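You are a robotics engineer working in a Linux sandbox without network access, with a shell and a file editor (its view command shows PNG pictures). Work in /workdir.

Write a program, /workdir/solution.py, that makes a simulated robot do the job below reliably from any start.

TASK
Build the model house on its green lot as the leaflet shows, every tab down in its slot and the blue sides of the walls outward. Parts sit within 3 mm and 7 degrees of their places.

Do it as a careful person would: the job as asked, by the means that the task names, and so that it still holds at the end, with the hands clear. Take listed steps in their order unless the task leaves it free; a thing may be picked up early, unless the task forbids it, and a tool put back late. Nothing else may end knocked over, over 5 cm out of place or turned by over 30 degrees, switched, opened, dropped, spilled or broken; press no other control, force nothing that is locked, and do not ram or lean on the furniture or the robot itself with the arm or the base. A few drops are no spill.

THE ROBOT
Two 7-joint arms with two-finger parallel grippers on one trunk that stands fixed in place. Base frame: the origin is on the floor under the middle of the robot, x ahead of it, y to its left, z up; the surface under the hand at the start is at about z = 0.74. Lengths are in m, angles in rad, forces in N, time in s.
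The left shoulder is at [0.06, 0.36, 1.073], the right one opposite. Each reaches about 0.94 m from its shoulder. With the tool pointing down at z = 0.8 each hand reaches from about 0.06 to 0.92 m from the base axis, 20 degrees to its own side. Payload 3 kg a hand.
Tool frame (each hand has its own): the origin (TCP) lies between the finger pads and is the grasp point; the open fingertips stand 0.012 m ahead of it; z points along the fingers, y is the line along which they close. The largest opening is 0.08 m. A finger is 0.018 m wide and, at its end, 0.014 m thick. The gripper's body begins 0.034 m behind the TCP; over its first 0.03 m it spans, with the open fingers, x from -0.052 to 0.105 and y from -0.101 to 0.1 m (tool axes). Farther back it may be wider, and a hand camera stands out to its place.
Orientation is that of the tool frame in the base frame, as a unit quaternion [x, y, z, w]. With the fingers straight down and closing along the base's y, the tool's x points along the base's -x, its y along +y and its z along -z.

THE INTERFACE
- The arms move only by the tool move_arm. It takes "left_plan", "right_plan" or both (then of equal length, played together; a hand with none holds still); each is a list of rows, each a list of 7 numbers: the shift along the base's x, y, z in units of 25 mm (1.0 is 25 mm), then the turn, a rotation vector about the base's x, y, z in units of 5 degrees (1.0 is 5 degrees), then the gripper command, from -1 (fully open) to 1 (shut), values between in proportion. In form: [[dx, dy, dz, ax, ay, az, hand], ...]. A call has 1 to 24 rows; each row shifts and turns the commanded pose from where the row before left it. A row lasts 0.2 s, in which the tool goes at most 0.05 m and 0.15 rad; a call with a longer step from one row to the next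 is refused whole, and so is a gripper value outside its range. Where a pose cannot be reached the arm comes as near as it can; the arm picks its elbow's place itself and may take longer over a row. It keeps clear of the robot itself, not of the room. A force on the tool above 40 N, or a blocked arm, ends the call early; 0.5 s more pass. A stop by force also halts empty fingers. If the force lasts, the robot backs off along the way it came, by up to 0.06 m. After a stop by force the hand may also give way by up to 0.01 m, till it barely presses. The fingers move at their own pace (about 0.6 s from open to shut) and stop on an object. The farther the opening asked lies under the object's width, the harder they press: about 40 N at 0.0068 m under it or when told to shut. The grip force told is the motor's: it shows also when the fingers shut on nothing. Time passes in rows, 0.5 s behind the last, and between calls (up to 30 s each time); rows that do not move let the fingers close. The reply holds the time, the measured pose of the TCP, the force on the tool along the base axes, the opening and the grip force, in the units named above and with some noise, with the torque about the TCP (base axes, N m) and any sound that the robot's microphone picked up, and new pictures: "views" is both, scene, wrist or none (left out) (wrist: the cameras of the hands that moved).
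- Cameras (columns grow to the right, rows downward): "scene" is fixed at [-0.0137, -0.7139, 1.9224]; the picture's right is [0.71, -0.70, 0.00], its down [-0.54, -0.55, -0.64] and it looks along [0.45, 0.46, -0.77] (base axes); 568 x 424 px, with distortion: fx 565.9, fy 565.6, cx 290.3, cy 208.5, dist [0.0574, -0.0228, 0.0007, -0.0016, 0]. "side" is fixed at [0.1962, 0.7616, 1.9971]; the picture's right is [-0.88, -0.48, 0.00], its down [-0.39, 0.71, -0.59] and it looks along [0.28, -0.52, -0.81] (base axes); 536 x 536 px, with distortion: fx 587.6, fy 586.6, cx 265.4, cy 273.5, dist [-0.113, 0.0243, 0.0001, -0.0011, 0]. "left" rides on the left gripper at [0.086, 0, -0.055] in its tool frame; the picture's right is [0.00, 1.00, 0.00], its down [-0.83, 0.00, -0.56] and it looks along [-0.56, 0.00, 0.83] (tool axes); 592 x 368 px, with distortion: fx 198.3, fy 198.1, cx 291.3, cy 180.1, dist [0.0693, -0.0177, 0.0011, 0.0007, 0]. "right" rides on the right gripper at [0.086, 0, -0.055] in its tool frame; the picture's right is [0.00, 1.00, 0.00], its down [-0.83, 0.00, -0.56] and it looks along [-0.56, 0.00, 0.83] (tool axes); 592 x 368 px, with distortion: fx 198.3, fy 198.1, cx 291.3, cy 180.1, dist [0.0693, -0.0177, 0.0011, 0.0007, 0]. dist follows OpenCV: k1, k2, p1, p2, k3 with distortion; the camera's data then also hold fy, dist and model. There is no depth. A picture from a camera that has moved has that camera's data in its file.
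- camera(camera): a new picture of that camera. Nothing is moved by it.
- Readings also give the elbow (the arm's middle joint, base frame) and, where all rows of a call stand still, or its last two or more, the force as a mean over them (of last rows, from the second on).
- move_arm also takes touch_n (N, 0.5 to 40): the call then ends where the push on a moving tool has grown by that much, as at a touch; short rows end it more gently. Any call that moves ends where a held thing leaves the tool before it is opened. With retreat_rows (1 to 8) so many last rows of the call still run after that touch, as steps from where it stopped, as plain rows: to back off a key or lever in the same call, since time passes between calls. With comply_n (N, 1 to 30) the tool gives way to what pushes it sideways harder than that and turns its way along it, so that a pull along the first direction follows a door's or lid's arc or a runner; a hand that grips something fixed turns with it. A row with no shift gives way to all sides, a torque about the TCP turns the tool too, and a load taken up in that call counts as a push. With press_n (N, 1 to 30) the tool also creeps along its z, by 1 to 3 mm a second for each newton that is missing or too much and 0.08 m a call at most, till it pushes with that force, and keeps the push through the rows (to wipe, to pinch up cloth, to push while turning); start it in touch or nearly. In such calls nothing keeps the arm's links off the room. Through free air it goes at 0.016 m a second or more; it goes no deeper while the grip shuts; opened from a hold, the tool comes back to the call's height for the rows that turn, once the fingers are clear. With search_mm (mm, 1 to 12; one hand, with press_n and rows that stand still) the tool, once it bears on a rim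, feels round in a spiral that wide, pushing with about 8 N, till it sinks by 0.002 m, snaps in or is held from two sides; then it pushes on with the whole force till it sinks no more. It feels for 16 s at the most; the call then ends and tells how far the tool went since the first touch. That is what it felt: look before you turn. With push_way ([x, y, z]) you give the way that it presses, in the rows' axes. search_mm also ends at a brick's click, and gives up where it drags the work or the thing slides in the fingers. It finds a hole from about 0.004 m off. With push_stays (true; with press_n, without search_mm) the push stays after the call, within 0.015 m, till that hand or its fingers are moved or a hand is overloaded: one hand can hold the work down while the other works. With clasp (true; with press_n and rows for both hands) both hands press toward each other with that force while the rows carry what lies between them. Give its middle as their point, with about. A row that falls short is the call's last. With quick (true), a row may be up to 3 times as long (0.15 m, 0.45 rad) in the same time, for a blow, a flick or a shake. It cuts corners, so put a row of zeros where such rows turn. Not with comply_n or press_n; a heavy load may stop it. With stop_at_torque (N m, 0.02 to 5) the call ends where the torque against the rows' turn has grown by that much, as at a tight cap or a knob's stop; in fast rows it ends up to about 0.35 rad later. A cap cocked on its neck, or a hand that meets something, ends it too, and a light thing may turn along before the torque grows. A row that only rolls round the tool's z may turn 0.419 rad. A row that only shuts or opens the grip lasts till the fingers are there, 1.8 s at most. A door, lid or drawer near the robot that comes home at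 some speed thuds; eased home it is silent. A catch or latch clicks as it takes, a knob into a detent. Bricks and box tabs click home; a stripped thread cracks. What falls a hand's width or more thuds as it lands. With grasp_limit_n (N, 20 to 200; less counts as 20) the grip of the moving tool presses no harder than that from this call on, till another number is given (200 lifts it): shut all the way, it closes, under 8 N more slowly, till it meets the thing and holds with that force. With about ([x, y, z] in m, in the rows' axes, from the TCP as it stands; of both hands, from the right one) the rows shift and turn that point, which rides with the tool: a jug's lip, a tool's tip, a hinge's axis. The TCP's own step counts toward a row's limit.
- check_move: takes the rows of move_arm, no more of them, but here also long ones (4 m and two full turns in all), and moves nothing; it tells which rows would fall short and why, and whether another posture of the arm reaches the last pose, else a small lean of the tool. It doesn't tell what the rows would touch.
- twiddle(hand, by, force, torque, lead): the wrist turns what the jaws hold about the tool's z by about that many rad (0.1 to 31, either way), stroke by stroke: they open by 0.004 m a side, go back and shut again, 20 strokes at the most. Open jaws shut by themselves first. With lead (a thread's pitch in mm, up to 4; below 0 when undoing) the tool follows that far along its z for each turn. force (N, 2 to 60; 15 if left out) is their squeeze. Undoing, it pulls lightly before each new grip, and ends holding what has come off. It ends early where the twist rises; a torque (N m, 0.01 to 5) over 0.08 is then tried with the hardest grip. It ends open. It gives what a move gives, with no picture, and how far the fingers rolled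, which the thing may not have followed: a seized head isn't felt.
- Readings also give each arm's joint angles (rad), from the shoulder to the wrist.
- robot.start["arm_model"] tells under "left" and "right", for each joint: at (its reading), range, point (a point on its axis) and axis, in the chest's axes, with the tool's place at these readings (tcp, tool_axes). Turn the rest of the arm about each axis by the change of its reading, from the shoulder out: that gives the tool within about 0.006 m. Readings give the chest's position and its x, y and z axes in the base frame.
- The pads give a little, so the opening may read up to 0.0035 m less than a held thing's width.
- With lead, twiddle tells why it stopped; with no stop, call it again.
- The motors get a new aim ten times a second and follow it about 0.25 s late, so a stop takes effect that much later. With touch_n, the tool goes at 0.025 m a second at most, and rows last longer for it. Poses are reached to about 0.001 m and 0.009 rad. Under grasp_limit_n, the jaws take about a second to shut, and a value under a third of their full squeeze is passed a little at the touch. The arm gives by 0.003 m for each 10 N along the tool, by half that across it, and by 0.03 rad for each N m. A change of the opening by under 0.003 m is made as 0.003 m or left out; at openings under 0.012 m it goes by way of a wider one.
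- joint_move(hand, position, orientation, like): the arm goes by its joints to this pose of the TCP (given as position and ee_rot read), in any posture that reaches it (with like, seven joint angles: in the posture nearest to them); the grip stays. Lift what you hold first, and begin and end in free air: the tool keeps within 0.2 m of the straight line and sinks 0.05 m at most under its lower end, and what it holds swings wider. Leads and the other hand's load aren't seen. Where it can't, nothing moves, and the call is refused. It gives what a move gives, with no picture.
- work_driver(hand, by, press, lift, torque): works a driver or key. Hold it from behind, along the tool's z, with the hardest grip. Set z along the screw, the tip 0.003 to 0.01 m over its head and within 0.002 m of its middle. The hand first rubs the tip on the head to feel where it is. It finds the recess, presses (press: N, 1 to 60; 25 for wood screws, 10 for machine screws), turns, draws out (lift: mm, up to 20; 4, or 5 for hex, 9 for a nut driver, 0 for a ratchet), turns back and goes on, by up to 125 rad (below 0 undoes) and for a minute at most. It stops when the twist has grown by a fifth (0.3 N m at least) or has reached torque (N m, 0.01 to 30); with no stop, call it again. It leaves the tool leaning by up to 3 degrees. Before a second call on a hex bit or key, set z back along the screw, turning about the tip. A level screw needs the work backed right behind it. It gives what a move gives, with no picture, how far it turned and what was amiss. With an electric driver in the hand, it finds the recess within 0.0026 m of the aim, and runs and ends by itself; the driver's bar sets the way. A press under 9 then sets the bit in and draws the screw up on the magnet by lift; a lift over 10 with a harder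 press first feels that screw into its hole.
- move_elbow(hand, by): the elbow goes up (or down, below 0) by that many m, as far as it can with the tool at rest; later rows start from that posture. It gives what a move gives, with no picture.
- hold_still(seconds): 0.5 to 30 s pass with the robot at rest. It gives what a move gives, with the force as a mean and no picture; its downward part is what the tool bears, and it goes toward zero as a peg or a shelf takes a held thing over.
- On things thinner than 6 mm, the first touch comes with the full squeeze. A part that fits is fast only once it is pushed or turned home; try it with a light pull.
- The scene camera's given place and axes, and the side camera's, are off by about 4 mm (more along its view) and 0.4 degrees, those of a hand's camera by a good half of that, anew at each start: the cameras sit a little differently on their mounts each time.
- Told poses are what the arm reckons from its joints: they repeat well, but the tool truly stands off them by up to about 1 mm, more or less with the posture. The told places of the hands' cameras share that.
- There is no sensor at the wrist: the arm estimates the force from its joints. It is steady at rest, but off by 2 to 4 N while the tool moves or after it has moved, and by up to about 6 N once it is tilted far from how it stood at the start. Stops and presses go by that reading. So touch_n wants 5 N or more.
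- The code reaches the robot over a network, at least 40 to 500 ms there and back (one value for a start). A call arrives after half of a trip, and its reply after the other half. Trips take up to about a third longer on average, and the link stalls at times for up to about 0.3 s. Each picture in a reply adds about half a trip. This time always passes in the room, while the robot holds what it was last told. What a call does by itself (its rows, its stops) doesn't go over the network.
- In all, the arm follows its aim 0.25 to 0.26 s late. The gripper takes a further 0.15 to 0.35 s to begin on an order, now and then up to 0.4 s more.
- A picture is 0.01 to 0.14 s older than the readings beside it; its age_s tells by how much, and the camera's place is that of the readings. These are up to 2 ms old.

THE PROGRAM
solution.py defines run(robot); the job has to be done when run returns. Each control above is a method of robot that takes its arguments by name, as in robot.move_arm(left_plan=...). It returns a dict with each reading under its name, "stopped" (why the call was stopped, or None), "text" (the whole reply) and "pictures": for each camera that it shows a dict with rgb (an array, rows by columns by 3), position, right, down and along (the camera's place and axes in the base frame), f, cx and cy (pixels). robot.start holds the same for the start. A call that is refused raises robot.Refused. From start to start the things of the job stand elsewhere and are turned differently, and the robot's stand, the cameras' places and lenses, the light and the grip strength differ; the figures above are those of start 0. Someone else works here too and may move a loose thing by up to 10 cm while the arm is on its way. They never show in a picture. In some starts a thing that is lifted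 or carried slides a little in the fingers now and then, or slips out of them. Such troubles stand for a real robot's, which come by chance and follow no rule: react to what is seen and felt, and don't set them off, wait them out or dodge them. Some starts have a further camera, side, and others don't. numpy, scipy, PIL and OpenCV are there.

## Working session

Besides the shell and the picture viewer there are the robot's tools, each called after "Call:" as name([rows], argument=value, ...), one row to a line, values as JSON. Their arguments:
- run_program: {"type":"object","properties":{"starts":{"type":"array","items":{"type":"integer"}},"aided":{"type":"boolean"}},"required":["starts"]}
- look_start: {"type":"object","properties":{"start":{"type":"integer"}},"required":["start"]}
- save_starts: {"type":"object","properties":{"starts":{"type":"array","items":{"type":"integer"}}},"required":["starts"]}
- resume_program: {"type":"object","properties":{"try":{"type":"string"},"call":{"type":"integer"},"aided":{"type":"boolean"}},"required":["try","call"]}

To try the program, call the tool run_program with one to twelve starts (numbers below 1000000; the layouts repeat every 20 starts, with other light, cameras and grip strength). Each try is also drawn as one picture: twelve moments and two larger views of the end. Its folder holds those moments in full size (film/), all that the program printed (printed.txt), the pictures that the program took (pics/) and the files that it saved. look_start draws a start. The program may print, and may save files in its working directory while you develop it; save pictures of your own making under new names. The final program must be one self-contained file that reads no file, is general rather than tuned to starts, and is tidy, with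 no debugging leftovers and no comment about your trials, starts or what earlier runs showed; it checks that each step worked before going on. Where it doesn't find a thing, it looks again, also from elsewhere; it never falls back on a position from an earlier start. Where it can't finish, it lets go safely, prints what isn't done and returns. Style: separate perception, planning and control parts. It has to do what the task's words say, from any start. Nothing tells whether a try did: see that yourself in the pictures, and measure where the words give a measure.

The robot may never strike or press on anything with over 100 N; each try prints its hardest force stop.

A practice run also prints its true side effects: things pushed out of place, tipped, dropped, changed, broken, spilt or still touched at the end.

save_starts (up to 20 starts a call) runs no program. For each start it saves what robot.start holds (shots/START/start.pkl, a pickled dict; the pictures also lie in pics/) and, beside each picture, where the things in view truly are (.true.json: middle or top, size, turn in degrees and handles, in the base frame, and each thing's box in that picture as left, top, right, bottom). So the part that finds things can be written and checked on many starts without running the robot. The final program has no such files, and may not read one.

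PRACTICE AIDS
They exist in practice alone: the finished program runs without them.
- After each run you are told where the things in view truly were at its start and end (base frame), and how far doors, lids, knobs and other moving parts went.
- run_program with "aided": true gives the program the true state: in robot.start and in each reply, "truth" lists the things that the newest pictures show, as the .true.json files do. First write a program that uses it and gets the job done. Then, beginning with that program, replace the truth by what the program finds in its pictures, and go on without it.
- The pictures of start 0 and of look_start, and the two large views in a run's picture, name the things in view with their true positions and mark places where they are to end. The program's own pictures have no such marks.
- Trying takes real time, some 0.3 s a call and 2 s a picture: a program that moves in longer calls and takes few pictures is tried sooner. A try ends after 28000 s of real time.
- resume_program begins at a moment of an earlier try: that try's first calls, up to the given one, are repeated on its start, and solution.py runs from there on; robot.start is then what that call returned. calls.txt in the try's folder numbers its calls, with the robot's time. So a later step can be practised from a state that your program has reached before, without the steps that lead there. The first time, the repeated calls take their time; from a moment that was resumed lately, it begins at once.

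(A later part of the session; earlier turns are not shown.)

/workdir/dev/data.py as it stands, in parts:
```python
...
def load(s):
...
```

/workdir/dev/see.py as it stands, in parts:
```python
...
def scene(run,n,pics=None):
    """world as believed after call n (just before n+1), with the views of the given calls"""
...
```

```bash
cd /workdir && cat src/b_kit.py
```

```text
# =============================================================================================
# The kit: shapes, colours, grips and places
# =============================================================================================

(ANYTHING, TABLE, WHITE, BLUE, GLASS, RED, WOOD, FLOOR, LAWN, SOIL, SLOT, SLATE, PINK, LEAF, BARK,
 PAPER, BRICK) = range(17)

HALF_TURN = [np.eye(4), turn(EZ, np.pi)]
ANY_TURN = [turn(EZ, k * 15 * DEG) for k in range(24)]
TAB_DEPTH = 8 * MM


class Polygon:
    """A flat convex patch of paint; its points run anticlockwise round its normal."""

    def __init__(self, points, normal, paint):
        spokes = points - points.mean(0)
        order = np.argsort(np.arctan2(spokes @ np.cross(normal, spokes[0]), spokes @ spokes[0]))
        self.points, self.normal, self.paint = points[order], np.asarray(normal, float), paint

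    def covers(self, points):
        inward = np.cross(self.normal, np.roll(self.points, -1, 0) - self.points)
        inside = (points @ inward.T >= (inward * self.points).sum(1)).all(1)
        return inside & (np.abs((points - self.points[0]) @ self.normal) < 1e-6)


def decal(paint, normal, corners):
    return Polygon(np.unique(np.array(corners, float), axis=0) * MM, normal, paint)


def marking(paint, x, y, length, width):
    return decal(paint, EZ, box((x - length / 2, x + length / 2), (y - width / 2, y + width / 2), 0))


def hole(x, y):
    return decal(SLOT, EZ, np.array(lathe([(4.1, 0)], 12)) + (x, y, 0))


class Kind:
    """One kind of thing, in its own frame: the origin is on the plane it sits on, tabs point down.

    twins:  the turns after which it looks and fits the same
    grips:  (point, closing axis, width) in millimetres
    berths: (kind's name, pose) of the slots it offers to other things
    entry:  the height over its seat from which its neighbours and its slot guide it
    leans:  poses short of its seat in which it may be let go, where the hand has no room otherwise
    """

    def __init__(self, name, solids, decals=(), twins=(np.eye(4),), grips=(), berths=(), entry=TAB_DEPTH,
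                 leans=(), spacing=5 * MM):
        self.name, self.twins, self.grips, self.berths = name, np.array(twins), grips, berths
        self.entry, self.leans = entry, leans
        self.body = Body(solids, spacing)
        self.faces = [Polygon(s.points[ring], s.planes[k, :3], s.paints[k])
                      for s in solids for k, ring in enumerate(s.faces)]
        self.decals = list(decals)

    @cached_property
    def outline(self):
        """Samples along every visible edge: point, direction, both faces' normals, paint, length."""
        rows = []
        spacing = np.clip(self.body.radius / 25, 2 * MM, 6 * MM)

        def add(a, b, normal, beyond, paint, rounded):
            for point in along_line(a, b, spacing):
                length = np.linalg.norm(b - a) / max(1, round(np.linalg.norm(b - a) / spacing))
                rows.append(np.r_[point, unit(b - a), normal, beyond, paint, length, rounded])

        for solid in self.body.solids:
            for k, ring in enumerate(solid.faces):
                for a, b in zip(ring, np.roll(ring, -1)):
                    other = sum(solid.sides[min(a, b), max(a, b)]) - k
                    add(solid.points[a], solid.points[b], solid.planes[k, :3], solid.planes[other, :3],
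                        solid.paints[k], solid.rounded)
        rows = np.array(rows)
        past_edge = rows[:, :3] + 0.3 * MM * np.cross(rows[:, 3:6], rows[:, 6:9]) - 0.05 * MM * rows[:, 6:9]
        past_other = rows[:, :3] - 0.3 * MM * np.cross(rows[:, 3:6], rows[:, 9:12]) - 0.05 * MM * rows[:, 9:12]
        exposed = (self.body.distance(past_edge) > 0) & ((self.body.distance(past_other) > 0) | (rows[:, 14] > 0))
        rows = list(rows[exposed])
        for patch in self.decals:
            for a, b in zip(patch.points, np.roll(patch.points, -1, 0)):
                add(a, b, patch.normal, -patch.normal, patch.paint, False)
        rows = np.array(rows)
        return SimpleNamespace(point=rows[:, :3], tangent=rows[:, 3:6], normal=rows[:, 6:9], beyond=rows[:, 9:12],
                               paint=rows[:, 12].astype(int), length=rows[:, 13], rounded=rows[:, 14] > 0)

    @cached_property
    def skin(self):
        """Samples spread evenly over the surface, in random order, and from where each is seen."""
        count, rng = 1500, np.random.default_rng(0)
        fans = [(face, k) for face in self.faces for k in range(1, len(face.points) - 1)]
        triangles = np.array([face.points[[0, k, k + 1]] for face, k in fans])
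        areas = np.cumsum(np.linalg.norm(np.cross(*np.moveaxis(triangles[:, 1:] - triangles[:, :1], 1, 0)), axis=1)) / 2
        steps = rng.permutation(count) + 0.5
        chosen = np.searchsorted(areas, steps / count * areas[-1])
        reach, side = np.sqrt(steps * 0.7548777 % 1), steps * 0.5698403 % 1
        weights = np.c_[1 - reach, reach * side, reach * (1 - side)]
        points = np.einsum('nk,nkd->nd', weights, triangles[chosen])
        normals = np.array([face.normal for face, _ in fans])[chosen]
        paints = np.array([face.paint for face, _ in fans])[chosen]
        for patch in self.decals:
            paints[patch.covers(points)] = patch.paint
        bare = self.body.distance(points + 0.1 * MM * normals) > 0
        points, normals = points[bare], normals[bare]
        seen = np.array([(normals @ way < 0.05) | ~self.body.hides(points + 0.3 * MM * normals, 10 * way)
                         for way in SIGHT_LINES])
        return SimpleNamespace(point=points.astype(np.float32), normal=normals.astype(np.float32),
                               paint=paints[bare], seen=seen, area=areas[-1] * bare.mean())

    @cached_property
    def rests(self):
        """Orientations in which it can lie on a level surface, upright first."""
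        hull = Solid(self.body.corners / MM)
        weight = self.skin.point.mean(0)
        downs = [-EZ]
        for plane, ring in zip(hull.planes, hull.faces):
            foot = weight - (weight @ plane[:3] + plane[3]) * plane[:3]
            face = Polygon(hull.points[ring], plane[:3], None)
            alike = self.twins[:, :3, :3] @ plane[:3] @ np.array(downs).T
            if face.covers(foot[None])[0] and alike.max() < np.cos(9 * DEG):
                downs.append(plane[:3])
        return [bring(down, -EZ) for down in downs]


class Thing:
    """A thing of some kind; its pose is None while its whereabouts are not known."""

    def __init__(self, kind, at=None):
        self.kind, self.pose = kind, at

    @property
    def middle(self):
        return apply(self.pose, self.kind.body.middle)


SIGHT_LINES = sphere_points(80)


def nearest_twin(kind, seat, at):
    """Of the poses that are as good as this seat, the one nearest to a given pose."""
    if len(kind.twins) > 2:
        return pose(bring(at[:3, 2], seat[:3, 2])[:3, :3] @ at[:3, :3], seat[:3, 3])
    return min(seat @ kind.twins, key=lambda twin: angle_between(twin, at))


def misfit(part, seat):
    """How far a part is from its seat: aside, above it at its highest, and turned."""
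    seat = nearest_twin(part.kind, seat, part.pose)
    offsets = apply(part.pose, part.kind.body.corners) - apply(seat, part.kind.body.corners)
    return SimpleNamespace(aside=np.linalg.norm((part.pose - seat)[:2, 3]), rise=(part.pose - seat)[2, 3],
                           worst=np.linalg.norm(offsets, axis=1).max(), turned=angle_between(part.pose, seat))


def place(x, y, yaw=0, z=0):
    return flat_pose(x * MM, y * MM, z * MM, yaw * DEG)


def tab(x, length, width):
    spans = [((x - length / 2 + inset, x + length / 2 - inset), width / 2 - inset, z)
             for inset, z in ((0, (-6.8, 0)), (1, (-8, -8)))]
    return Solid(box(*spans[0]) + box(*spans[1]), WOOD)


def siding(normal):
    return BLUE if normal[1] < -0.9 else WHITE


def window(x, width, z=(22, 44)):
    return decal(GLASS, -EY, box((x - width / 2, x + width / 2), (-3, -3), z))


def doorway(x):
    return [decal(WOOD, side * EY, box((x - 8, x + 8), (3 * side, 3 * side), (0, 38))) for side in (-1, 1)]


def wall_grips(xs, half_length, height, tabs, thickness=6):
    """Across the faces near every rim, and from the top edge to the bottom edge."""
    ends = [(side * (half_length - 7), height / 2) for side in (-1, 1)]
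    faces = [((x, 0, z), EY, thickness) for x, z in [(x, z) for x in xs for z in (height - 6, 5)] + ends]
    bottoms = [-8 if any(abs(x - middle) < length / 2 + 7 for middle, length in tabs) else 0 for x in xs]
    return faces + [((x, 0, (height + low) / 2), EZ, height - low) for x, low in zip(xs, bottoms)]


def round_grips(levels):
    return [((0, 0, z), spin[:3, 0], width) for z, width in levels for spin in ANY_TURN[:12]]


def tree(name, crown, paint, levels):
    stem = [Solid(lathe(profile, 12), paint, rounded=True) for profile, paint in (
        ([(2.5, -8), (4, -6), (4, 0)], WOOD), ([(8, 0), (8, 1), (4, 6)], BARK), ([(4, 6), (4, crown[0][1] + 1)], BARK))]
    return Kind(name, stem + [Solid(lathe(crown), paint, rounded=True)], twins=ANY_TURN,
                grips=round_grips(levels))


def outer_wall(name, tabs, decals):
    return Kind(name, [Solid(box(83.5, 3, (0, 55)), siding)] + [tab(x, length, 6) for x, length in tabs],
                decals, grips=wall_grips((0, -15, 15, -35, 35, -55, 55, -72, 72), 83.5, 55, tabs))


def roof_solids():
    def plate(x, near, far):
        return Solid([(a, y, 82 - 0.49 * abs(y) + up) for a in x for y in (near, far) for up in (0, 3.5)], SLATE)

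    plates = [plate(x, side * near, side * 67) for side in (-1, 1) for x, near in (((-100, 90), 0), ((90, 100), 13))]
    ribs = [Solid([(x + side, y, z) for side in (-1.5, 1.5) for y, z in ((-30, 67.5), (30, 67.5), (0, 82.2))], WOOD)
            for x in (-81, 81)]
    return plates + ribs + [Solid(box(45, 7, (82, 98)), SLATE)]


HALL = Kind(
    'hall wall',
    [Solid(box(83.4, 3, (0, 25.5)), WHITE), tab(0, 100, 6)]
    + [Solid(box(x, 3, (25.5, 52)), WHITE) for x in ((-83.4, -35.6), 28.4, (35.6, 83.4))],
    doorway(0), HALF_TURN, wall_grips((0, -15, 15, -55, 55, -72, 72), 83.4, 52, [(0, 100)]))
CROSS = Kind(
    'cross wall',
    [Solid(box(48.4, 3, (26, 52)), WHITE), tab(-27, 22, 6), tab(27, 22, 6)]
    + [Solid(box(x, 3, (0, 26)), WHITE) for x in ((-48.4, -3.6), (3.6, 48.4))],
    doorway(-27) + doorway(27), HALF_TURN, wall_grips((-19, 19, -28, 28, -38, 38), 48.4, 52, [(-27, 22), (27, 22)]),
    entry=26.5 * MM)
WINDOW_WALL = outer_wall('window wall', [(0, 120)], [window(x, 22) for x in (-55.5, 0, 55.5)])
DOOR_WALL = outer_wall('door wall', [(-45, 50), (45, 50)],
                       [window(-68.5, 14), window(35.5, 56, (16, 44)),
                        decal(RED, -EY, box((-43, -27), (-3, -3), (0, 39)))])
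GABLE = Kind(
    'gable', [Solid(slab([(-55, 0), (55, 0), (55, 55), (0, 82), (-55, 55)], 3), siding), tab(0, 80, 6)],
    [window(-33, 18), window(33, 18)],
    grips=[((x, 0, z), EY, 6) for x in (0, -14, 14, -30, 30, -46, 46) for z in (75 - 0.49 * abs(x), 5)]
    + [((x, 0, 28), EY, 6) for x in (-48, 48)] + [((x, 0, 31), EZ, 62) for x in (-50, 50)])
FENCE = Kind(
    'fence',
    [Solid(box(50, 2.5, z), WHITE) for z in ((0, 4), (14, 18))] + [tab(0, 80, 5)]
    + [Solid(box((x - 1.7, x + 1.7), 2.5, (4, 24)), WHITE) for x in np.linspace(-48.3, 48.3, 15)],
    twins=HALF_TURN, grips=wall_grips((0, -14, 14, -28, 28, -41, 41), 50, 24, [(0, 80)], 5),
    leans=[turn(EX, lean * DEG) @ shift(0, 0, 3.5 * MM) for lean in (7, 10)])
CHIMNEY = Kind(
    'chimney', [Solid(box(9, 12, (0, 104)), BRICK), tab(0, 12, 18)], twins=HALF_TURN,
    grips=[((0, 0, z), axis, width) for z in (96, 84, 68, 50, 30, 12) for axis, width in ((EX, 18), (EY, 24))])
PORCH = Kind(
    'porch',
    [Solid(box(20, 11, (0, 4)), WHITE), Solid(box(21, 11, (39, 45)), WHITE), tab(0, 28, 12)]
    + [Solid(box(x, 10, (4, 39)), WHITE) for x in ((-19, -15), (15, 19))],
    twins=HALF_TURN,
    grips=[((0, y, 41), EX, 42) for y in (0, -5, 5)] + [((0, 0, 21), EX, 38), ((0, 0, 3), EX, 40), ((0, 0, 18.5), EZ, 53)]
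    + [((x, 0, z), EY, 22) for x in (0, -13, 13) for z in (41, 3)])
SIGN = Kind(
    'sign',
    [Solid(box(17, 7, (0, 3)), BARK), tab(0, 28, 8), Solid(box((-15.5, -10.5), 2.5, (3, 48)), WHITE),
     Solid(box((-10.5, 23), 2.5, (39, 44)), WHITE), Solid(box((-5, 23), 1.5, (19, 39)), RED)],
    grips=[((3.75, 0, z), EX, 38.5) for z in (38, 28)] + [((x, 0, 39), EY, 5) for x in (-4, 12)]
    + [((-13, 0, 24), EY, 5), ((0, 0, 1), EX, 34), ((0, 0, 1), EY, 14), ((4, 0, 18), EZ, 52)])
CHERRY = tree('cherry tree', [(9.2, 18), (16.5, 22.4), (21, 32.3), (21, 42.4), (15.8, 53.9), (5, 60.2)], PINK,
              [(38, 42)])
CYPRESS = tree('cypress', [(9, 12), (13, 22), (13, 45), (9.5, 68), (2, 88)], LEAF,
               [(44, 26), (36, 26), (26, 26), (54, 25), (62, 23)])
ROOF = Kind(
    'roof', roof_solids(),
    grips=[((x, 0, 93), EY, 14) for x in (0, -18, 18, -34, 34)]
    + [((x, side * y, 83.75 - 0.49 * y), unit([0, side * 0.49, 1]), 3.2)
       for x, y in ((0, 60), (-55, 60), (55, 60), (-92, 45), (92, 45)) for side in (-1, 1)]
    + [((x, 0, 72), EX, 3) for x in (-81, 81)], entry=29 * MM)

# The leaflet's steps in order: the part, its place on the lot, and the side (x, y in the lot's
# frame) from which it is brought in so that it does not graze its neighbours on the way down.
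LEAFLET_STEPS = [
    (HALL, place(-10, 30), (0, 0)),
    (CROSS, place(-42, 30, 90), (0, 0)),
    (CROSS, place(22, 30, 90), (0, 0)),
    (WINDOW_WALL, place(-10, 82, 180), (0, 1)),
    (DOOR_WALL, place(-10, -22), (0, -1)),
    (GABLE, place(-97, 30, -90), (-1, 0)),
    (GABLE, place(77, 30, 90), (1, 0)),
    (PORCH, place(-45, -38), (0, -1)),
    (CHIMNEY, place(90.5, 30), (1, 0)),
    (ROOF, place(-10, 30, z=1.5), (0, 0)),
    (CHERRY, place(120, -60), (0, 0)),
    (CYPRESS, place(-128, 70), (-1, 0)),
    (CYPRESS, place(-128, 22), (-1, 0)),
    (SIGN, place(-114, -72), (0, 0)),
    (FENCE, place(30, -90), (0, 0)),
]

LOT_HEIGHT = 21.4 * MM
LOT = Kind(
    'lot', [Solid(box(150, 105, (-8, 0)), LAWN), Solid(box(152, 107, (-21.4, -8)), SOIL)],
    [marking(FLOOR, -10, 30, 180, 110), marking(WHITE, -45, -76.75, 24, 56.5)]
    + [marking(SLOT, *slot) for slot in (
        (-10, 30, 100, 6), (-42, 57, 6, 22), (22, 57, 6, 22), (-42, 3, 6, 22), (22, 3, 6, 22), (-10, 82, 120, 6),
        (-55, -22, 50, 6), (35, -22, 50, 6), (-97, 30, 6, 80), (77, 30, 6, 80), (90.5, 30, 12, 18),
        (-45, -38, 28, 12), (-114, -72, 28, 8), (30, -90, 80, 5))]
    + [hole(-128, 70), hole(-128, 22), hole(120, -60)],
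    berths=[(kind.name, at) for kind, at, _ in LEAFLET_STEPS])

RACK_ORDER = [HALL, CROSS, CROSS, WINDOW_WALL, DOOR_WALL, GABLE, GABLE, FENCE]
RACK_SLOTS = [place(0, (k - 3.5) * 34) for k in range(len(RACK_ORDER))]
RACK = Kind('rack', [Solid(box(89, 138, (-16, 0)), WOOD)], twins=HALF_TURN,
            berths=[(kind.name, slot) for kind in dict.fromkeys(RACK_ORDER) for slot in RACK_SLOTS])
STRIP = Kind('strip', [Solid(box(150, 30, (-16, 0)), WOOD)],
             [marking(SLOT, -72, 0, 12, 28), marking(SLOT, 134, 11, 8, 28), hole(-16, 0), hole(32, 0), hole(86, 0)],
             berths=[('chimney', place(-125, 0)), ('porch', place(-72, 0, 90))]
             + [(name, place(x, 0)) for name in ('cherry tree', 'cypress') for x in (-16, 32, 86)])
STAND = Kind('leaflet', [Solid(slab([(-150, 0), (-150, 4), (0, 263), (150, 4), (150, 0)], 210), PAPER)],
             twins=HALF_TURN, spacing=15 * MM)
SHEET_FOOT = Kind('foot of the leaflet', [Solid(slab([(-150, 4), (-149, 4), (-105, 82), (-104, 82)], 210), PAPER)])

# The robot's own shape. The hand is in the tool frame; a finger's frame is on its pad; the wrist's
# z is the sixth joint's axis; a limb's z runs from its far joint back to its near one.
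PALM = Kind('hand', [Solid(corners, ANYTHING) for corners in (
    box(17, 101, (-100, -34)), box(17, 60, (-34, -34)) + box(32, 45, (-105, -85)), box((-52, -17), 16, (-80, -45)),
    box((76, 110), 15, (-84, -50)), slab([(30, -100), (30, -84), (80, -64), (80, -84)], 15),
    lathe([(46, -260), (46, -105)], 10), lathe([(88, -156), (88, -112)], 10))], spacing=8 * MM)
FINGER = Kind('finger', [Solid(corners, ANYTHING) for corners in (
    box(9, (0, 14), (-6, 12)), box(9, (0, 14), (-6, -6)) + box(10.5, (10, 26), (-22, -22)),
    box(10.5, (10, 26), (-34, -22)))], spacing=4 * MM)
WRIST = Kind('wrist', [Solid(lathe([(40, -110), (60, -55), (60, 55), (40, 110)], 10), ANYTHING)], spacing=20 * MM)
LIMB = Kind('limb', [Solid(lathe([(55, 0), (68, 120), (68, 400), (40, 450)], 10), ANYTHING)], spacing=20 * MM)

CAMERA_ON_TOOL = shift(0.086, 0, -0.055) @ turn(EY, -34.27 * DEG) @ turn(EZ, 90 * DEG)


def fingers(tool, opening):
    return [Thing(FINGER, tool @ side @ shift(0, opening / 2, 0)) for side in HALF_TURN]
```

```bash
cd /workdir && cat dev/ed.py && cat dev/lg.sh && ls runs 2>/dev/null | tail -30; ls; cat dev/st.py | head -60; cat dev/t31.py
```

```text
def sub(f,a,b,n=1):
    f='/workdir/src/'+{'a':'a_geometry','b':'b_kit','c':'c_perception','d':'d_planning','e':'e_control','f':'f_job','h':'../dev/hooks'}[f]+'.py'
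    s=open(f).read(); assert s.count(a)==n,(f,a[:60],s.count(a)); open(f,'w').write(s.replace(a,b))
def span(f,a,z,b):
    """replace from the start of a up to (not including) z"""
    f='/workdir/src/'+{'a':'a_geometry','b':'b_kit','c':'c_perception','d':'d_planning','e':'e_control','f':'f_job','h':'../dev/hooks'}[f]+'.py'
    s=open(f).read(); assert s.count(a)==1,(f,a,s.count(a)); i=s.index(a); j=s.index(z,i+1) if z else len(s); open(f,'w').write(s[:i]+b+s[j:])
#!/bin/bash
# lg.sh RUN part until : compact log of one step
awk -v a="$2" -v b="$3" '$0~("install " a){p=1} p&&$0~b{exit} p' /workdir/runs/$1/log.txt | sed 's/ slack .*//; s/^ *\([0-9]*\) *[0-9]* *[0-9]*/\1/; s/ lot c[0-9.]* e[0-9.]* n[0-9]* ok dlot \[[^]]*\] \[[^]]*\]//' | grep -v "feel.* - left\|raise_elbow\|recover \|  locate \|  lower " | cut -c1-150
007_start11
007_start2
007_start3
007_start4
007_start5
007_start6
007_start7
007_start8
007_start9
008_start4
009_start0
010_start3
010_start6
011_start0
011_start15
011_start3
011_start6
012_start0
012_start10
012_start11
012_start12
012_start13
012_start15
012_start19
012_start2
012_start3
012_start5
012_start6
012_start8
013_start8
dev
pics
runs
shots
solution.py
src
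start0
v
from see import *
for r in sys.argv[1:]: print(r,len(states(r,0)),flush=True)
from t30 import *
from collections import Counter
C=Counter()
def count(name):
    f=getattr(Transfer,name)
    def g(*a):
        t0=time.time(); r=f(*a); C[name+('+' if r else '-')]+=1; C[name+'_t']+=time.time()-t0; return r
    setattr(Transfer,name,g)
for n in('meeting','handover','can_pick','placing','openings'): count(n)
def case(k,n,seed):
    rng=np.random.default_rng(seed); w=world(rng.integers(12),k); p=w.parts[k]
    while True:
        T=turn(EZ,rng.uniform(0,7))@p.kind.rests[n]; T[:3,3]=[rng.uniform(.38,.7),rng.uniform(-.5,.5),w.table.height-lowest(p.kind,T)]; p.pose=T
        if Obstacles(w.known(p)).room([p],.05)>=.04: return w,p
if __name__=='__main__':
  for a in sys.argv[1:]:
    k,n,*seeds=map(int,a.split(':'))
    for seed in seeds:
        w,p=case(k,n,seed); C.clear(); t0=time.time(); t=Transfer(w,arms,p,seat_on_lot(w,p,LEAFLET_STEPS[k]),[]); d=t.direct(); h=d or t.by_handover(); r=h or t.by_handover(True)
        print(p.kind.name,n,seed,p.middle[:2].round(2),'D' if d else 'H' if h else 'R' if r else 'NONE',r and round(r.cost,1),'%.0fs'%(time.time()-t0),' '.join('%s%.0f'%(a[:4]+a[-1],b) for a,b in sorted(C.items())),flush=True)
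```

```bash
cd /workdir && cat dev/hooks.py; cat dev/fake.py
```

```text
# ---- development hooks ----
import os as _os, time as _time, pickle as _pickle, traceback as _tb, functools as _ft
np.set_printoptions(precision=1, suppress=True, linewidth=200)
_S = SimpleNamespace(log=None, depth=0, n=0, t=0.0, builder=None, truth=None, rec=None, npic=0)
def _log(*a):
    if _S.log: print('%4d %5.0f %4.0f %s%s' % (_S.n, _S.t, _time.process_time(), ' ' * _S.depth, ' '.join(map(str, a))), file=_S.log, flush=True)
def _mm(v): return np.round(np.asarray(v) * 1e3, 1)
def _six(d): return '%s %s' % (_mm(d[:3]), np.round(d[3:] / DEG, 1))
def _name(a):
    if isinstance(a, Thing): return a.kind.name
    if isinstance(a, Hand): return a.name
    if isinstance(a, float): return '%.3f' % a
    if isinstance(a, Exception): return repr(a)
    return ''
def _wrap(owner, name, after=None, before=None):
    f = getattr(owner, name) if not isinstance(owner, dict) else owner[name]
    @_ft.wraps(f)
    def g(*a, **k):
        pre = before(*a, **k) if before else None
        if not after: _log(name, *filter(None, map(_name, a)))
        _S.depth += 1
        try: r = f(*a, **k)
        finally: _S.depth -= 1
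        if after:
            m = after(r, pre, *a, **k)
            if m: _log(name, m)
        return r
    if isinstance(owner, dict): owner[name] = g
    else: setattr(owner, name, g)
_TN = {'hall wall': 'notched hall wall', 'gable': 'gable wall', 'lot': 'model lot'}
def _err(th):
    if not _S.truth or th.pose is None: return ''
    key = th.kind.name.split()[0]
    c = [t for t in _S.truth if key in t['name']]
    if not c: return ''
    t = min(c, key=lambda t: np.linalg.norm(th.middle - t['centre']))
    return 'ERR%s' % _mm(th.middle - t['centre'])
def _fit(f): return 'c%.1f e%.2f n%.0f %s' % (f.colour, f.edges, f.covered, 'ok' if f.good else 'BAD')
def _off(part):
    b = _S.builder
    if part not in b.steps or b.world.lot.pose is None: return ''
    s = nearest_twin(part.kind, b.seat(part), part.pose); d = difference(inverse(s) @ part.pose, np.eye(4))
    return 'seat ' + _six(d) if np.linalg.norm(d[:3]) < .1 else ''
def _tilt(T): return 'tilt%.0f' % (np.arccos(np.clip(-T[2, 2], -1, 1)) / DEG)
for _n in ('install', 'recover', 'press', 'set_aside', 'pick_up', 'hand_over', 'put_down', 'insert', 'withdraw', 'mend', 'lower'):
    if hasattr(Builder, _n): _wrap(Builder, _n)
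for _n in ('survey', 'hunt', 'locate', 'sweep_table'): _wrap(Scout, _n)
_wrap(globals(), 'search', lambda r, p, kind, views, *a, **k: '%s v%d %s' % (kind.name, len(views), r and '%s at %s z%s %s' % (_fit(r[1]), _mm(r[0].middle).round(), np.round(r[0].pose[:3, 2] * 100), _err(r[0]))))
_wrap(World, 'absent', lambda r, p, *a: r and str([t.kind.name for t in r]))
_wrap(World, 'calibrate', lambda r, p, w, views: ' | '.join(_six(difference(h.eye.mount, np.eye(4))) for h in _S.builder.rig.hands) + ' table %.1f %s' % (w.table.height * 1e3, _err(w.lot)))
_J = []
_wrap(globals(), 'judge', lambda r, p, *a: _J.__setitem__(slice(None), [r]))
_wrap(World, 'confirm', lambda r, p, w, part, *a: '%s %s %s %s' % (r, _fit(_J[0]), _six(difference(part.pose, p)), _err(part)), lambda w, part, *a: part.pose)
_wrap(World, 'fit_in_hand', lambda r, p, w, part, tool, *a, **k: '%s in tool %s %s' % (_fit(r), _six(difference(inverse(tool) @ part.pose, inverse(tool) @ p)), _err(part)), lambda w, part, *a, **k: part.pose)
_wrap(World, 'fit_with_lot', lambda r, p, w, part, f, views: 'part %s lot %s dlot %s %s slack %s' % (_fit(r[0]), _fit(r[1]), _six(difference(w.lot.pose, p)), _off(part), [_six(difference(v.slack, np.eye(4))) for v in views[1:]]), lambda w, *a: w.lot.pose)
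_wrap(Transfer, 'pick', lambda r, p, t: r and '%s %s g%s o%.0f' % (r.arm.name, _tilt(t.part.pose @ r.grasp), _mm(r.grasp[:3, 3]), r.opening * 1e3) or 'NONE')
_wrap(Transfer, 'place', lambda r, p, t, arm, g, w: r and '%s %s k%d c%.1f' % (arm.name, _tilt(r.seat @ g), r.index, r.cost) or 'NONE')
def _force(h): return np.array(h.rig.reading[h.name + '_force'])
_wrap(Hand, 'feel', lambda r, p, h, *st, **k: '%s %s left %s F%s w%.1f' % (h.name, 'TOUCH' if r else '-', _six(difference(h.tool, st[-1][0])), _force(h), h.width * 1e3))
_wrap(Hand, 'grope', lambda r, p, h, *a: '%s F%s %s' % (_six(difference(h.tool, p)), _force(h), h.rig.reading['stopped']), lambda h, *a: h.tool)
_wrap(Hand, 'take', lambda r, p, h, *a: 'w%.1f F%s' % (h.width * 1e3, _force(h)))
def _noroute(r, p, R):
    if r: return
    _S.noroute = getattr(_S, 'noroute', 0) + 1
    if _S.noroute < 4 and 'null' not in _S.log.name:
        _pickle.dump((R.arm.name, *R.ends, *R.openings, R.load and (R.load.kind.name, R.load.pose), [(t.kind.name, t.pose) for t in R.scene.things], R.scene.berths, R.scene.floor), open(_S.log.name + '.route%d' % _S.noroute, 'wb'))
    return R.arm.name + ' NONE'
_wrap(Router, 'plan', _noroute)
_wrap(Router, 'winding', lambda r, p, R, tries: tries and '%s %s' % (R.arm.name, r and len(sum(r, []))))
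_wrap(Transfer, 'shove', lambda r, p, t: r and '%s %s tips %.0f' % (r.arm.name, _mm(r.stroke), r.tool[2, 3] * 1e3 - 12) or 'NONE')
_wrap(Scout, 'post_observer', lambda r, p, s, w, pts, *a: r and 'd(tool) %s' % _mm((pts.mean(0) - (r[0].tool @ CAMERA_ON_TOOL)[:3, 3]) @ w.tool[:3, :3]).round() or 'NONE')
_wrap(Hand, 'raise_elbow', lambda r, p, h: p > .07 and '%s %.2f->%.2f' % (h.name, p, h.slouch), lambda h: h.slouch)
_wrap(Hand, 'unwind', lambda r, p, h: p[0] != _S.n and '%s %.2f->%.2f %s' % (h.name, p[1], h.slouch, h.read('joint angles')), lambda h: (_S.n, h.slouch))
_wrap(Builder, 'inspect', lambda r, p, b: str([t.kind.name for t in r]))
_wrap(Table, 'find_edges', lambda r, p, t, v: '%s %s' % (_mm(t.low), _mm(t.high)))
_wrap(Builder, '__init__', lambda r, p, b, *a: setattr(_S, 'builder', b))
class _Robot:
    def __init__(s, robot):
        s.robot, s.start, s.Refused = robot, robot.start, robot.Refused
        s.keep('start', {}, robot.start)
    def keep(s, name, k, r):
        if r.get('truth'):
            _S.truth = r['truth']
        if _S.rec:
            q = dict(r); q.pop('text', None) if r.get('truth') else None
            q['pictures'] = {n: dict(p, rgb=cv2.imencode('.png', p['rgb'], [cv2.IMWRITE_PNG_COMPRESSION, 1])[1]) for n, p in (r.get('pictures') or {}).items() if name != 'start'}
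            _pickle.dump((name, k, q), _S.rec); _S.rec.flush()
    def __getattr__(s, name):
        def call(**k):
            r = getattr(s.robot, name)(**k); _S.n += 1; _S.t = r.get('t', _S.t)
            s.keep(name, k, r)
            if r.get('stopped') and 'as much as was asked' not in r['stopped']: _log('STOPPED', r['stopped'][:150])
            for line in r.get('text', '').split('\n'):
                if 'sound' in line.lower() or 'heard' in line.lower(): _log('SOUND', line[:100])
            return r
        return call
_run, _print = run, print
def _say(*a, **k):
    if 'file' not in k: _log('SAY', *a)
    _print(*a, **k)
print = _say
def run(robot, replay=None):
    _S.log = replay or open('log.txt', 'w'); _S.rec = None if replay else open('rec.pkl', 'wb')
    try: _run(_Robot(robot))
    except Exception: _log(_tb.format_exc()); _print(_tb.format_exc()[-600:])
    _print('calls', _S.n, 'sim', round(_S.t), 'cpu', round(_time.process_time()))
"""fake.py layout[:droprate[:seed]] ... : kinematic stand-in for logic tests"""
import os,sys,pickle,types,time,copy
os.environ['OMP_NUM_THREADS']=os.environ['OPENBLAS_NUM_THREADS']='1'
m=types.ModuleType('m'); exec(compile(open('/workdir/dev/sol.py').read()+open('/workdir/dev/hooks.py').read(),'sol','exec'),m.__dict__)
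globals().update({k:v for k,v in vars(m).items() if k[0]!='_' and k not in('print','run')})
Hand.shape=property(lambda h:h.arm.shape(h.tool,h.width)); Hand.slouch=0; Hand.unwind=lambda h:None
class Fake:
    class Refused(Exception): pass
    def __init__(s,lay,rate,seed):
        P,T=pickle.load(open(f'/workdir/dev/world{lay}.pkl','rb')); s.w=w=World(); vars(w.table).update(T); s.rate=rate; s.rng=np.random.default_rng(seed); s.drops=0
        for t,p in zip([w.stand,*w.bases,*w.parts],P): t.pose=p
        st=pickle.load(open('/workdir/shots/0/start.pkl','rb')); s.t=0; s.H=('left','right'); s.arm={h:Arm(h,st) for h in s.H}; s.warned=set()
        s.tool={h:pose(Rotation.from_quat(st[h+'_ee_rot']).as_matrix(),st[h+'_position']) for h in s.H}; s.width={h:.08 for h in s.H}; s.held={}
        s.start=dict(st,**s.read())
    def read(s,stopped=None):
        r=dict(stopped=stopped,t=s.t,text='')
        for h in s.H: r.update({h+'_position':s.tool[h][:3,3].round(4).tolist(),h+'_ee_rot':Rotation.from_matrix(s.tool[h][:3,:3]).as_quat().round(3).tolist(),h+'_gripper_width':s.width[h],h+'_force':[0,0,0]})
        return r
    def warn(s,*a):
        if a[:3] not in s.warned: s.warned.add(a[:3]); m._log('FAKE',*a)
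    def fall(s,p,spread):
        w=s.w; k=p.kind
        for _ in range(50):
            T=turn(EZ,s.rng.uniform(0,7))@k.rests[s.rng.integers(1,len(k.rests))]; T[:3,3]=p.middle+s.rng.normal(size=3)*spread-apply(T,k.body.middle)
            T=Relief(w.known(p),w.table).rest(k,T[None])[0]; low=lowest(k,T)-w.table.height
            if low<1e-3 or abs(low-LOT_HEIGHT)<1e-3 and (np.abs(apply(inverse(w.lot.pose)@T,k.body.middle))[:2]<(.14,.1)).all(): break
        p.pose=T; m._log('FAKE fell',k.name,p.middle.round(3)*1e3)
    def grip(s,h,o):
        if h in s.held:
            if o>s.width[h]:
                p=s.held.pop(h)[0]; s.width[h]=o
                if any(q is p for q,_ in s.held.values()): return
                seats=[nearest_twin(p.kind,s.w.lot.pose@at,p.pose) for k,at,_ in LEAFLET_STEPS if k is p.kind]; seat=min(seats,key=lambda T:distance_between(T,p.pose))
                if distance_between(seat,p.pose)<.007: m._log('FAKE seated',m._six(difference(p.pose,seat))); p.pose=seat
                elif lowest(p.kind,p.pose)-s.w.table.height>.004: s.warn('let go high',p.kind.name,s.t); s.fall(p,.02)
                else: p.pose=rested_pose(p,s.w.table)
            return
        if o<s.width[h]-.002:
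            for p in s.w.parts:
                q=apply(inverse(s.tool[h])@p.pose,np.vstack([p.kind.skin.point,p.kind.body.wire])); q=q[(abs(q[:,0])<.009)&(abs(q[:,2]-.002)<.01)&(abs(q[:,1])<s.width[h]/2)]
                if len(q)>2 and np.ptp(q[:,1])>o:
                    p.pose=s.tool[h]@shift(0,-(q[:,1].max()+q[:,1].min())/2,0)@inverse(s.tool[h])@p.pose; s.held[h]=p,inverse(s.tool[h])@p.pose; s.width[h]=np.ptp(q[:,1]); return
        s.width[h]=o
    def move_arm(s,touch_n=None,press_n=None,**k):
        plans={h:k[h+'_plan'] for h in s.H if h+'_plan' in k}; s.t+=.6
        for n in range(len(next(iter(plans.values())))):
            s.t+=.2
            for h,rows in plans.items():
                r=np.array(rows[n]); step=np.r_[r[:3]*.025,r[3:6]*5*DEG]; assert np.linalg.norm(step[:3])<=.05 and np.linalg.norm(step[3:])<=.15 and len(rows)<=24,step
                T=nudge(s.tool[h],step+(n==0)*step.any()*np.r_[s.rng.normal(size=3)*2e-4,0,0,0]); s.grip(h,(1-r[6])*.04); p=None
                if h in s.held:
                    p,g=s.held[h]; q=inverse(s.w.lot.pose)@T@g
                    if touch_n and step[2]<0 and q[2,2]>.9 and q[2,3]<0 and abs(q[0,3])<.15 and abs(q[1,3])<.1: return s.read('as much as was asked')
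                    p.pose=T@g
                    if not touch_n and s.drops<3 and s.rng.random()<s.rate*np.linalg.norm(step[:3])/.4:
                        s.drops+=1; del s.held[h]; s.width[h]=0; s.fall(p,.06); return s.read('(%s hand): the held thing left the tool'%h)
                if touch_n and not p and s.width[h]<.002 and abs(step[2])<1e-3:
                    for q in s.w.parts:
                        if any(gap(f.kind.body,f.pose,q.kind.body,q.pose,.002)<0 for f in fingers(T,0)): q.pose=shift(step[:2],0)@q.pose
                s.tool[h]=T; o=s.H[h=='left']; shape=s.arm[h].shape(T,s.width[h])
                if not np.isfinite(s.arm[h].strain(T)): s.warn('strain',h,round(s.t,-1))
                for a in shape+([p] if p and not touch_n and step.any() else []):
                    for b in s.w.known(p)+s.arm[o].shape(s.tool[o],s.width[o]):
                        if np.linalg.norm(a.middle-b.middle)<a.kind.body.radius+b.kind.body.radius and (d:=gap(a.kind.body,a.pose,b.kind.body,b.pose,.002))<-.0015: s.warn('hit',a.kind.name,b.kind.name,m._mm(d))
        return s.read()
    def camera(s,camera):
        h=camera; cam=s.tool[h]@CAMERA_ON_TOOL; v=View.__new__(View); v.told=cam; v.eye=Eye(); v.slack=np.eye(4); v.table=s.w.table
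        v.focal,v.centre,v.size=396.,np.array([582.1,359.7]),np.array([1184,736]); o=s.H[h=='left']
        c=v.bare_table().draw(s.w.known()+fingers(s.tool[h],s.width[h])+s.arm[o].shape(s.tool[o],s.width[o]),cam)
        gy,gx=np.gradient(c.nearness); X,Y=np.meshgrid(np.arange(1184)-582.1,np.arange(736)-359.7); N=unit(np.dstack([gx*396,gy*396,c.nearness-gx*X-gy*Y]))@cam[:3,:3].T
        tones=PAINT_TONES.copy(); tones[0]=(.5,.45,.4); rgb=(tones[c.paint]*150*(.72-N@(.1,.15,.28))[...,None]-8).astype(np.float32)
        rgb=cv2.GaussianBlur(cv2.resize(rgb,(592,368),interpolation=cv2.INTER_AREA),(0,0),.6); s.t+=.3
        rgb=np.clip(rgb+s.rng.normal(size=rgb.shape)*1.5,0,255).astype(np.uint8)
        truth=[dict(name=t.kind.name,centre=t.middle) for t in s.w.known()]
        return dict(stopped=None,truth=truth,pictures={h:dict(rgb=rgb,position=cam[:3,3],right=cam[:3,0],down=cam[:3,1],along=cam[:3,2],f=198.,cx=291.3,cy=180.1)})
for a in sys.argv[1:]:
    lay,rate,seed=(a.split(':')+['0','0'])[:3]; m._S.n=0; f=Fake(lay,float(rate),int(seed)); print('==',a); m.run(f,open(f'/tmp/fake{a.replace(":","_")}.txt','w'))
    print('truly unseated',[p.kind.name for p in f.w.parts if min(distance_between(f.w.lot.pose@at,p.pose) for k,at,_ in LEAFLET_STEPS if k is p.kind)>.001])
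```

```bash
cd /workdir && cat dev/t30.py dev/see.py; for r in 012_start12 012_start19; do dev/lg.sh $r roof "SAY.stopped" | head -30; done; python3 - <<'E'
import json,glob
for k in range(20):
    f=glob.glob(f'/workdir/shots/{k}/pics/*scene.true.json')[0]
    T=json.load(open(f)); T=T if isinstance(T,list) else T.get('things',T)
    print(k,[ (t['name'][:10],[round(x,2) for x in (t.get('centre') or t.get('middle'))[:2]],t.get('yaw_deg',t.get('turn'))) for t in T if any(s in t['name'] for s in('roof','lot'))])
E
```

```text
"""can dropped parts be recovered? part lying in each rest at random spots; house built up to that step"""
from data import *
import time
st=pickle.load(open('/workdir/shots/0/start.pkl','rb')); arms=[Arm(h,st) for h in('left','right')]
def world(lay,k):
    P,T=pickle.load(open(f'/workdir/dev/world{lay}.pkl','rb')); w=World(); vars(w.table).update(T)
    for t,p in zip([w.stand,*w.bases,*w.parts],P): t.pose=p
    for p,s in list(zip(w.parts,LEAFLET_STEPS))[:k]: p.pose=w.lot.pose@s[1]
    return w
if __name__=='__main__':
  for k in map(int,sys.argv[1:]):
    rng=np.random.default_rng(k); out=[]
    for n,rest in enumerate(LEAFLET_STEPS[k][0].rests):
      if wobble(LEAFLET_STEPS[k][0],rest)>1: continue
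      for lay in rng.integers(12,size=2):
        w=world(lay,k); p=w.parts[k]; T=turn(EZ,rng.uniform(0,7))@rest; T[:3,3]=[.42,rng.uniform(-.4,.4),w.table.height-lowest(p.kind,T)]; p.pose=T; t0=time.time()
        t=Transfer(w,arms,p,seat_on_lot(w,p,LEAFLET_STEPS[k]),[]); r='D' if t.direct() else 'H' if t.by_handover() else None
        if not r:
            s=staging_ground(t); r='S' if s and Transfer(w,arms,p,s,[]).pick() else 'NONE(%d)'%sum(bool(t.can_pick(arms[0],n)) for n, in in_order(t.rough_costs(arms[0],T,t.grasps),100))
        out.append('%d:%s/%.0f'%(n,r,time.time()-t0))
    print(k,p.kind.name,[(-r[2,:3]).round(1).tolist() for r in p.kind.rests],' '.join(out),flush=True)
"""see.py RUN scale w h name call[,call..]: state after each call, last two views with overlay, centred on the named (or held) part. Caches states."""
from replay import *
import functools
def states(run,calls):
    f=f'/tmp/{run}.states'; S=pickle.load(open(f,'rb')) if os.path.exists(f) else None
    if S is None:
        m=module(run); S={}; shots=[]
        class F(Fake):
            def __getattr__(s,name):
                g=Fake.__getattr__(s,name)
                def call(**k):
                    b=m._S.builder; W=b.world
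                    S[s.n]=dict(poses=[t.pose for t in [W.stand,*W.bases,*W.parts]],table=dict(vars(W.table)),hands=[(h.name,h.eye.mount,h.eye.table_colour,h.part and W.parts.index(h.part),h.grasp,h.part_width,h.tool,h.width) for h in b.rig.hands],placed=len(b.placed))
                    return g(**k)
                return call
        try: m.run(F(run,10**9),open(os.devnull,'w'))
        except Stop: pass
        pickle.dump(S,open(f,'wb'))
    return S
from data import *
def scene(run,n,pics=None):
    """world as believed after call n (just before n+1), with the views of the given calls"""
    S=states(run,0)[n]; w=World(); vars(w.table).update(S['table'])
    for t,p in zip([w.stand,*w.bases,*w.parts],S['poses']): t.pose=p
    eyes={}; w.held=None; w.S=S
    for name,mount,col,part,grasp,pw,tool,width in S['hands']:
        e=eyes[name]=Eye(); e.mount,e.table_colour=mount,col
        if part is not None: w.held,w.tool,w.hand,w.grasp,w.width=w.parts[part],tool,name,grasp,pw
    V=[]; rd=None
    for i,(name,k,r) in enumerate(records(run)):
        if i==0: w.arms=[Arm(h,r) for h in('left','right')]; A=dict(zip(('left','right'),w.arms))
        if name!='camera': rd=r
        elif i in (pics or (n-1,n)):
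            h=k['camera']; o='left' if h=='right' else 'right'; w.truth=r.get('truth')
            V.append(View(eyes[h],r['pictures'][h],fingers(tool_of(rd,h),rd[h+'_gripper_width'])+A[o].shape(tool_of(rd,o),rd[o+'_gripper_width'],np.array(rd[o+'_joint angles'])),w.known(),w.table))
        if i>=n: break
    return w,V
if __name__=='__main__':
    run,sc,W,H,name=sys.argv[1:6]; ims=[]
    for n in sys.argv[6:]:
        pics=list(map(int,n.split(','))); w,V=scene(run,pics[-1],pics if len(pics)>1 else None); p=w.held if name=='held' else w.parts[int(name)]
        ims+=[overlay(v,w.known(w.stand),float(sc),(p.middle,(int(W),int(H)))) for v in V]
    sheet(ims,min(4,len(ims)))
317 install roof
322   search roof v2 c2.7 e0.72 n59388 ok at [ 883. -354.  765.] z[ -1.   0. 100.] ERR[-0.7 -0.3  0.7]
322  pick NONE
322  pick NONE
322  shove right [15. 26.  0.] tips 745
325  confirm True c2.7 e0.79 n5008 ok [ 0.4  0.1 -0.1] [ 0.2  0.  -0.1] ERR[-0.3 -0.5  0.6]
328 SAY setback: there was no room to take the roof
328 install roof
335   search roof v2 c2.8 e0.67 n55593 ok at [ 897. -332.  765.] z[ -0.   0. 100.] ERR[ 0.  -0.2  0.6]
335  pick NONE
335  pick NONE
335  shove right [15. 26.  0.] tips 752
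338  confirm True c2.7 e0.80 n5923 ok [ 0.2 -0.2  0. ] [-0.  -0.3 -0.2] ERR[-0.2 -0.3  0.6]
341 SAY setback: there was no room to take the roof
341 install roof
347   search roof v2 c2.7 e0.66 n56040 ok at [ 910. -311.  764.] z[ -0.   0. 100.] ERR[-0.1 -0.2  0.5]
347  pick NONE
347  pick NONE
347  shove right [21.2 21.2  0. ] tips 752
350  confirm True c2.6 e0.68 n5570 ok [ 0.1 -0.   0.1] [-0.2 -0.4 -0.2] ERR[-0.5  0.   0.6]
353 SAY setback: there was no room to take the roof
353 install roof
359   search roof v2 c2.6 e0.69 n59917 ok at [ 930. -292.  764.] z[ -0.   0. 100.] ERR[ 0.3 -0.   0.5]
359  pick NONE
359  pick NONE
359  shove NONE
359 SAY setback: there was no room to take the roof
359 install roof
363   search roof v2 c2.6 e0.72 n58368 ok at [ 930. -292.  765.] z[ -1.   0. 100.] ERR[ 0.1 -0.2  0.6]
363  pick NONE
296 install roof
301   search roof v2 c2.7 e0.73 n51315 ok at [ 887. -482.  764.] z[ -1.   0. 100.] ERR[-1.3  1.   0.3]
301  pick NONE
301  pick NONE
301  shove NONE
301  set_aside cherry tree
305    search cherry tree v2 c2.7 e0.80 n3282 ok at [ 749. -502.  774.] z[  0.   0. 100.] ERR[0.1 0.1 0.4]
305   pick right tilt15 g[ 0.  0. 38.] o58
305   pick_up cherry tree
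308    confirm True c2.9 e0.82 n3172 ok [ 0.3 -0.2  0.1] [ 0.  0. -0.] ERR[ 0.4 -0.1  0.4]
311    take w40.7 F[ 0.   0.8 -0.7]
312   put_down cherry tree
312    place right tilt15 k14 c2.0
322    search cherry tree v2 c2.7 e0.84 n3326 ok at [ 424. -595.  774.] z[  0.  -0. 100.] ERR[-0.3  0.1  0.4]
322 SAY setback: there was no room to take the roof
322 install roof
327   search roof v2 c2.7 e0.77 n52563 ok at [ 887. -483.  765.] z[ -0.   0. 100.] ERR[-0.8  0.3  0.7]
327  pick NONE
327  pick NONE
327  shove right [21.2 21.2  0. ] tips 742
330  confirm True c2.6 e0.73 n3691 ok [-0.   0.1 -0.1] [ 0.1 -0.2 -0. ] ERR[-1.1  0.3  0.7]
333 SAY setback: there was no room to take the roof
333 install roof
340   search roof v2 c2.6 e0.73 n53499 ok at [ 909. -463.  765.] z[ -0.   0. 100.] ERR[-0.3  0.7  0.7]
340  pick NONE
340  pick NONE
340  shove NONE
340 SAY setback: there was no room to take the roof
340 install roof
345   search roof v2 c2.6 e0.79 n55669 ok at [ 909. -464.  765.] z[ -0.  -0. 100.] ERR[0.3 0.4 0.7]
0 [('model lot', [0.57, 0.07], None), ('model roof', [0.73, -0.22], None)]
1 [('model lot', [0.68, 0.0], None), ('model roof', [0.77, -0.3], None)]
2 [('model lot', [0.67, 0.11], None), ('model roof', [0.78, -0.21], None)]
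3 [('model lot', [0.56, 0.05], None), ('model roof', [0.84, -0.31], None)]
4 [('model lot', [0.62, 0.04], None), ('model roof', [0.78, -0.3], None)]
5 [('model lot', [0.68, 0.02], None), ('model roof', [0.85, -0.28], None)]
6 [('model lot', [0.69, -0.1], None), ('model roof', [0.78, -0.43], None)]
7 [('model lot', [0.62, 0.12], None), ('model roof', [0.76, -0.21], None)]
8 [('model lot', [0.69, -0.04], None), ('model roof', [0.82, -0.34], None)]
9 [('model lot', [0.66, -0.01], None), ('model roof', [0.86, -0.42], None)]
10 [('model lot', [0.6, -0.03], None), ('model roof', [0.87, -0.37], None)]
11 [('model lot', [0.7, 0.08], None), ('model roof', [0.82, -0.28], None)]
12 [('model lot', [0.71, 0.0], None), ('model roof', [0.88, -0.35], None)]
13 [('model lot', [0.57, 0.06], None), ('model roof', [0.78, -0.38], None)]
14 [('model lot', [0.7, 0.05], None), ('model roof', [0.88, -0.28], None)]
15 [('model lot', [0.59, -0.04], None), ('model roof', [0.81, -0.45], None)]
16 [('model lot', [0.71, 0.06], None), ('model roof', [0.77, -0.14], None)]
17 [('model lot', [0.68, 0.01], None), ('model roof', [0.85, -0.26], None)]
18 [('model lot', [0.65, -0.0], None), ('model roof', [0.84, -0.34], None)]
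19 [('model lot', [0.62, -0.08], None), ('model roof', [0.89, -0.48], None)]
```

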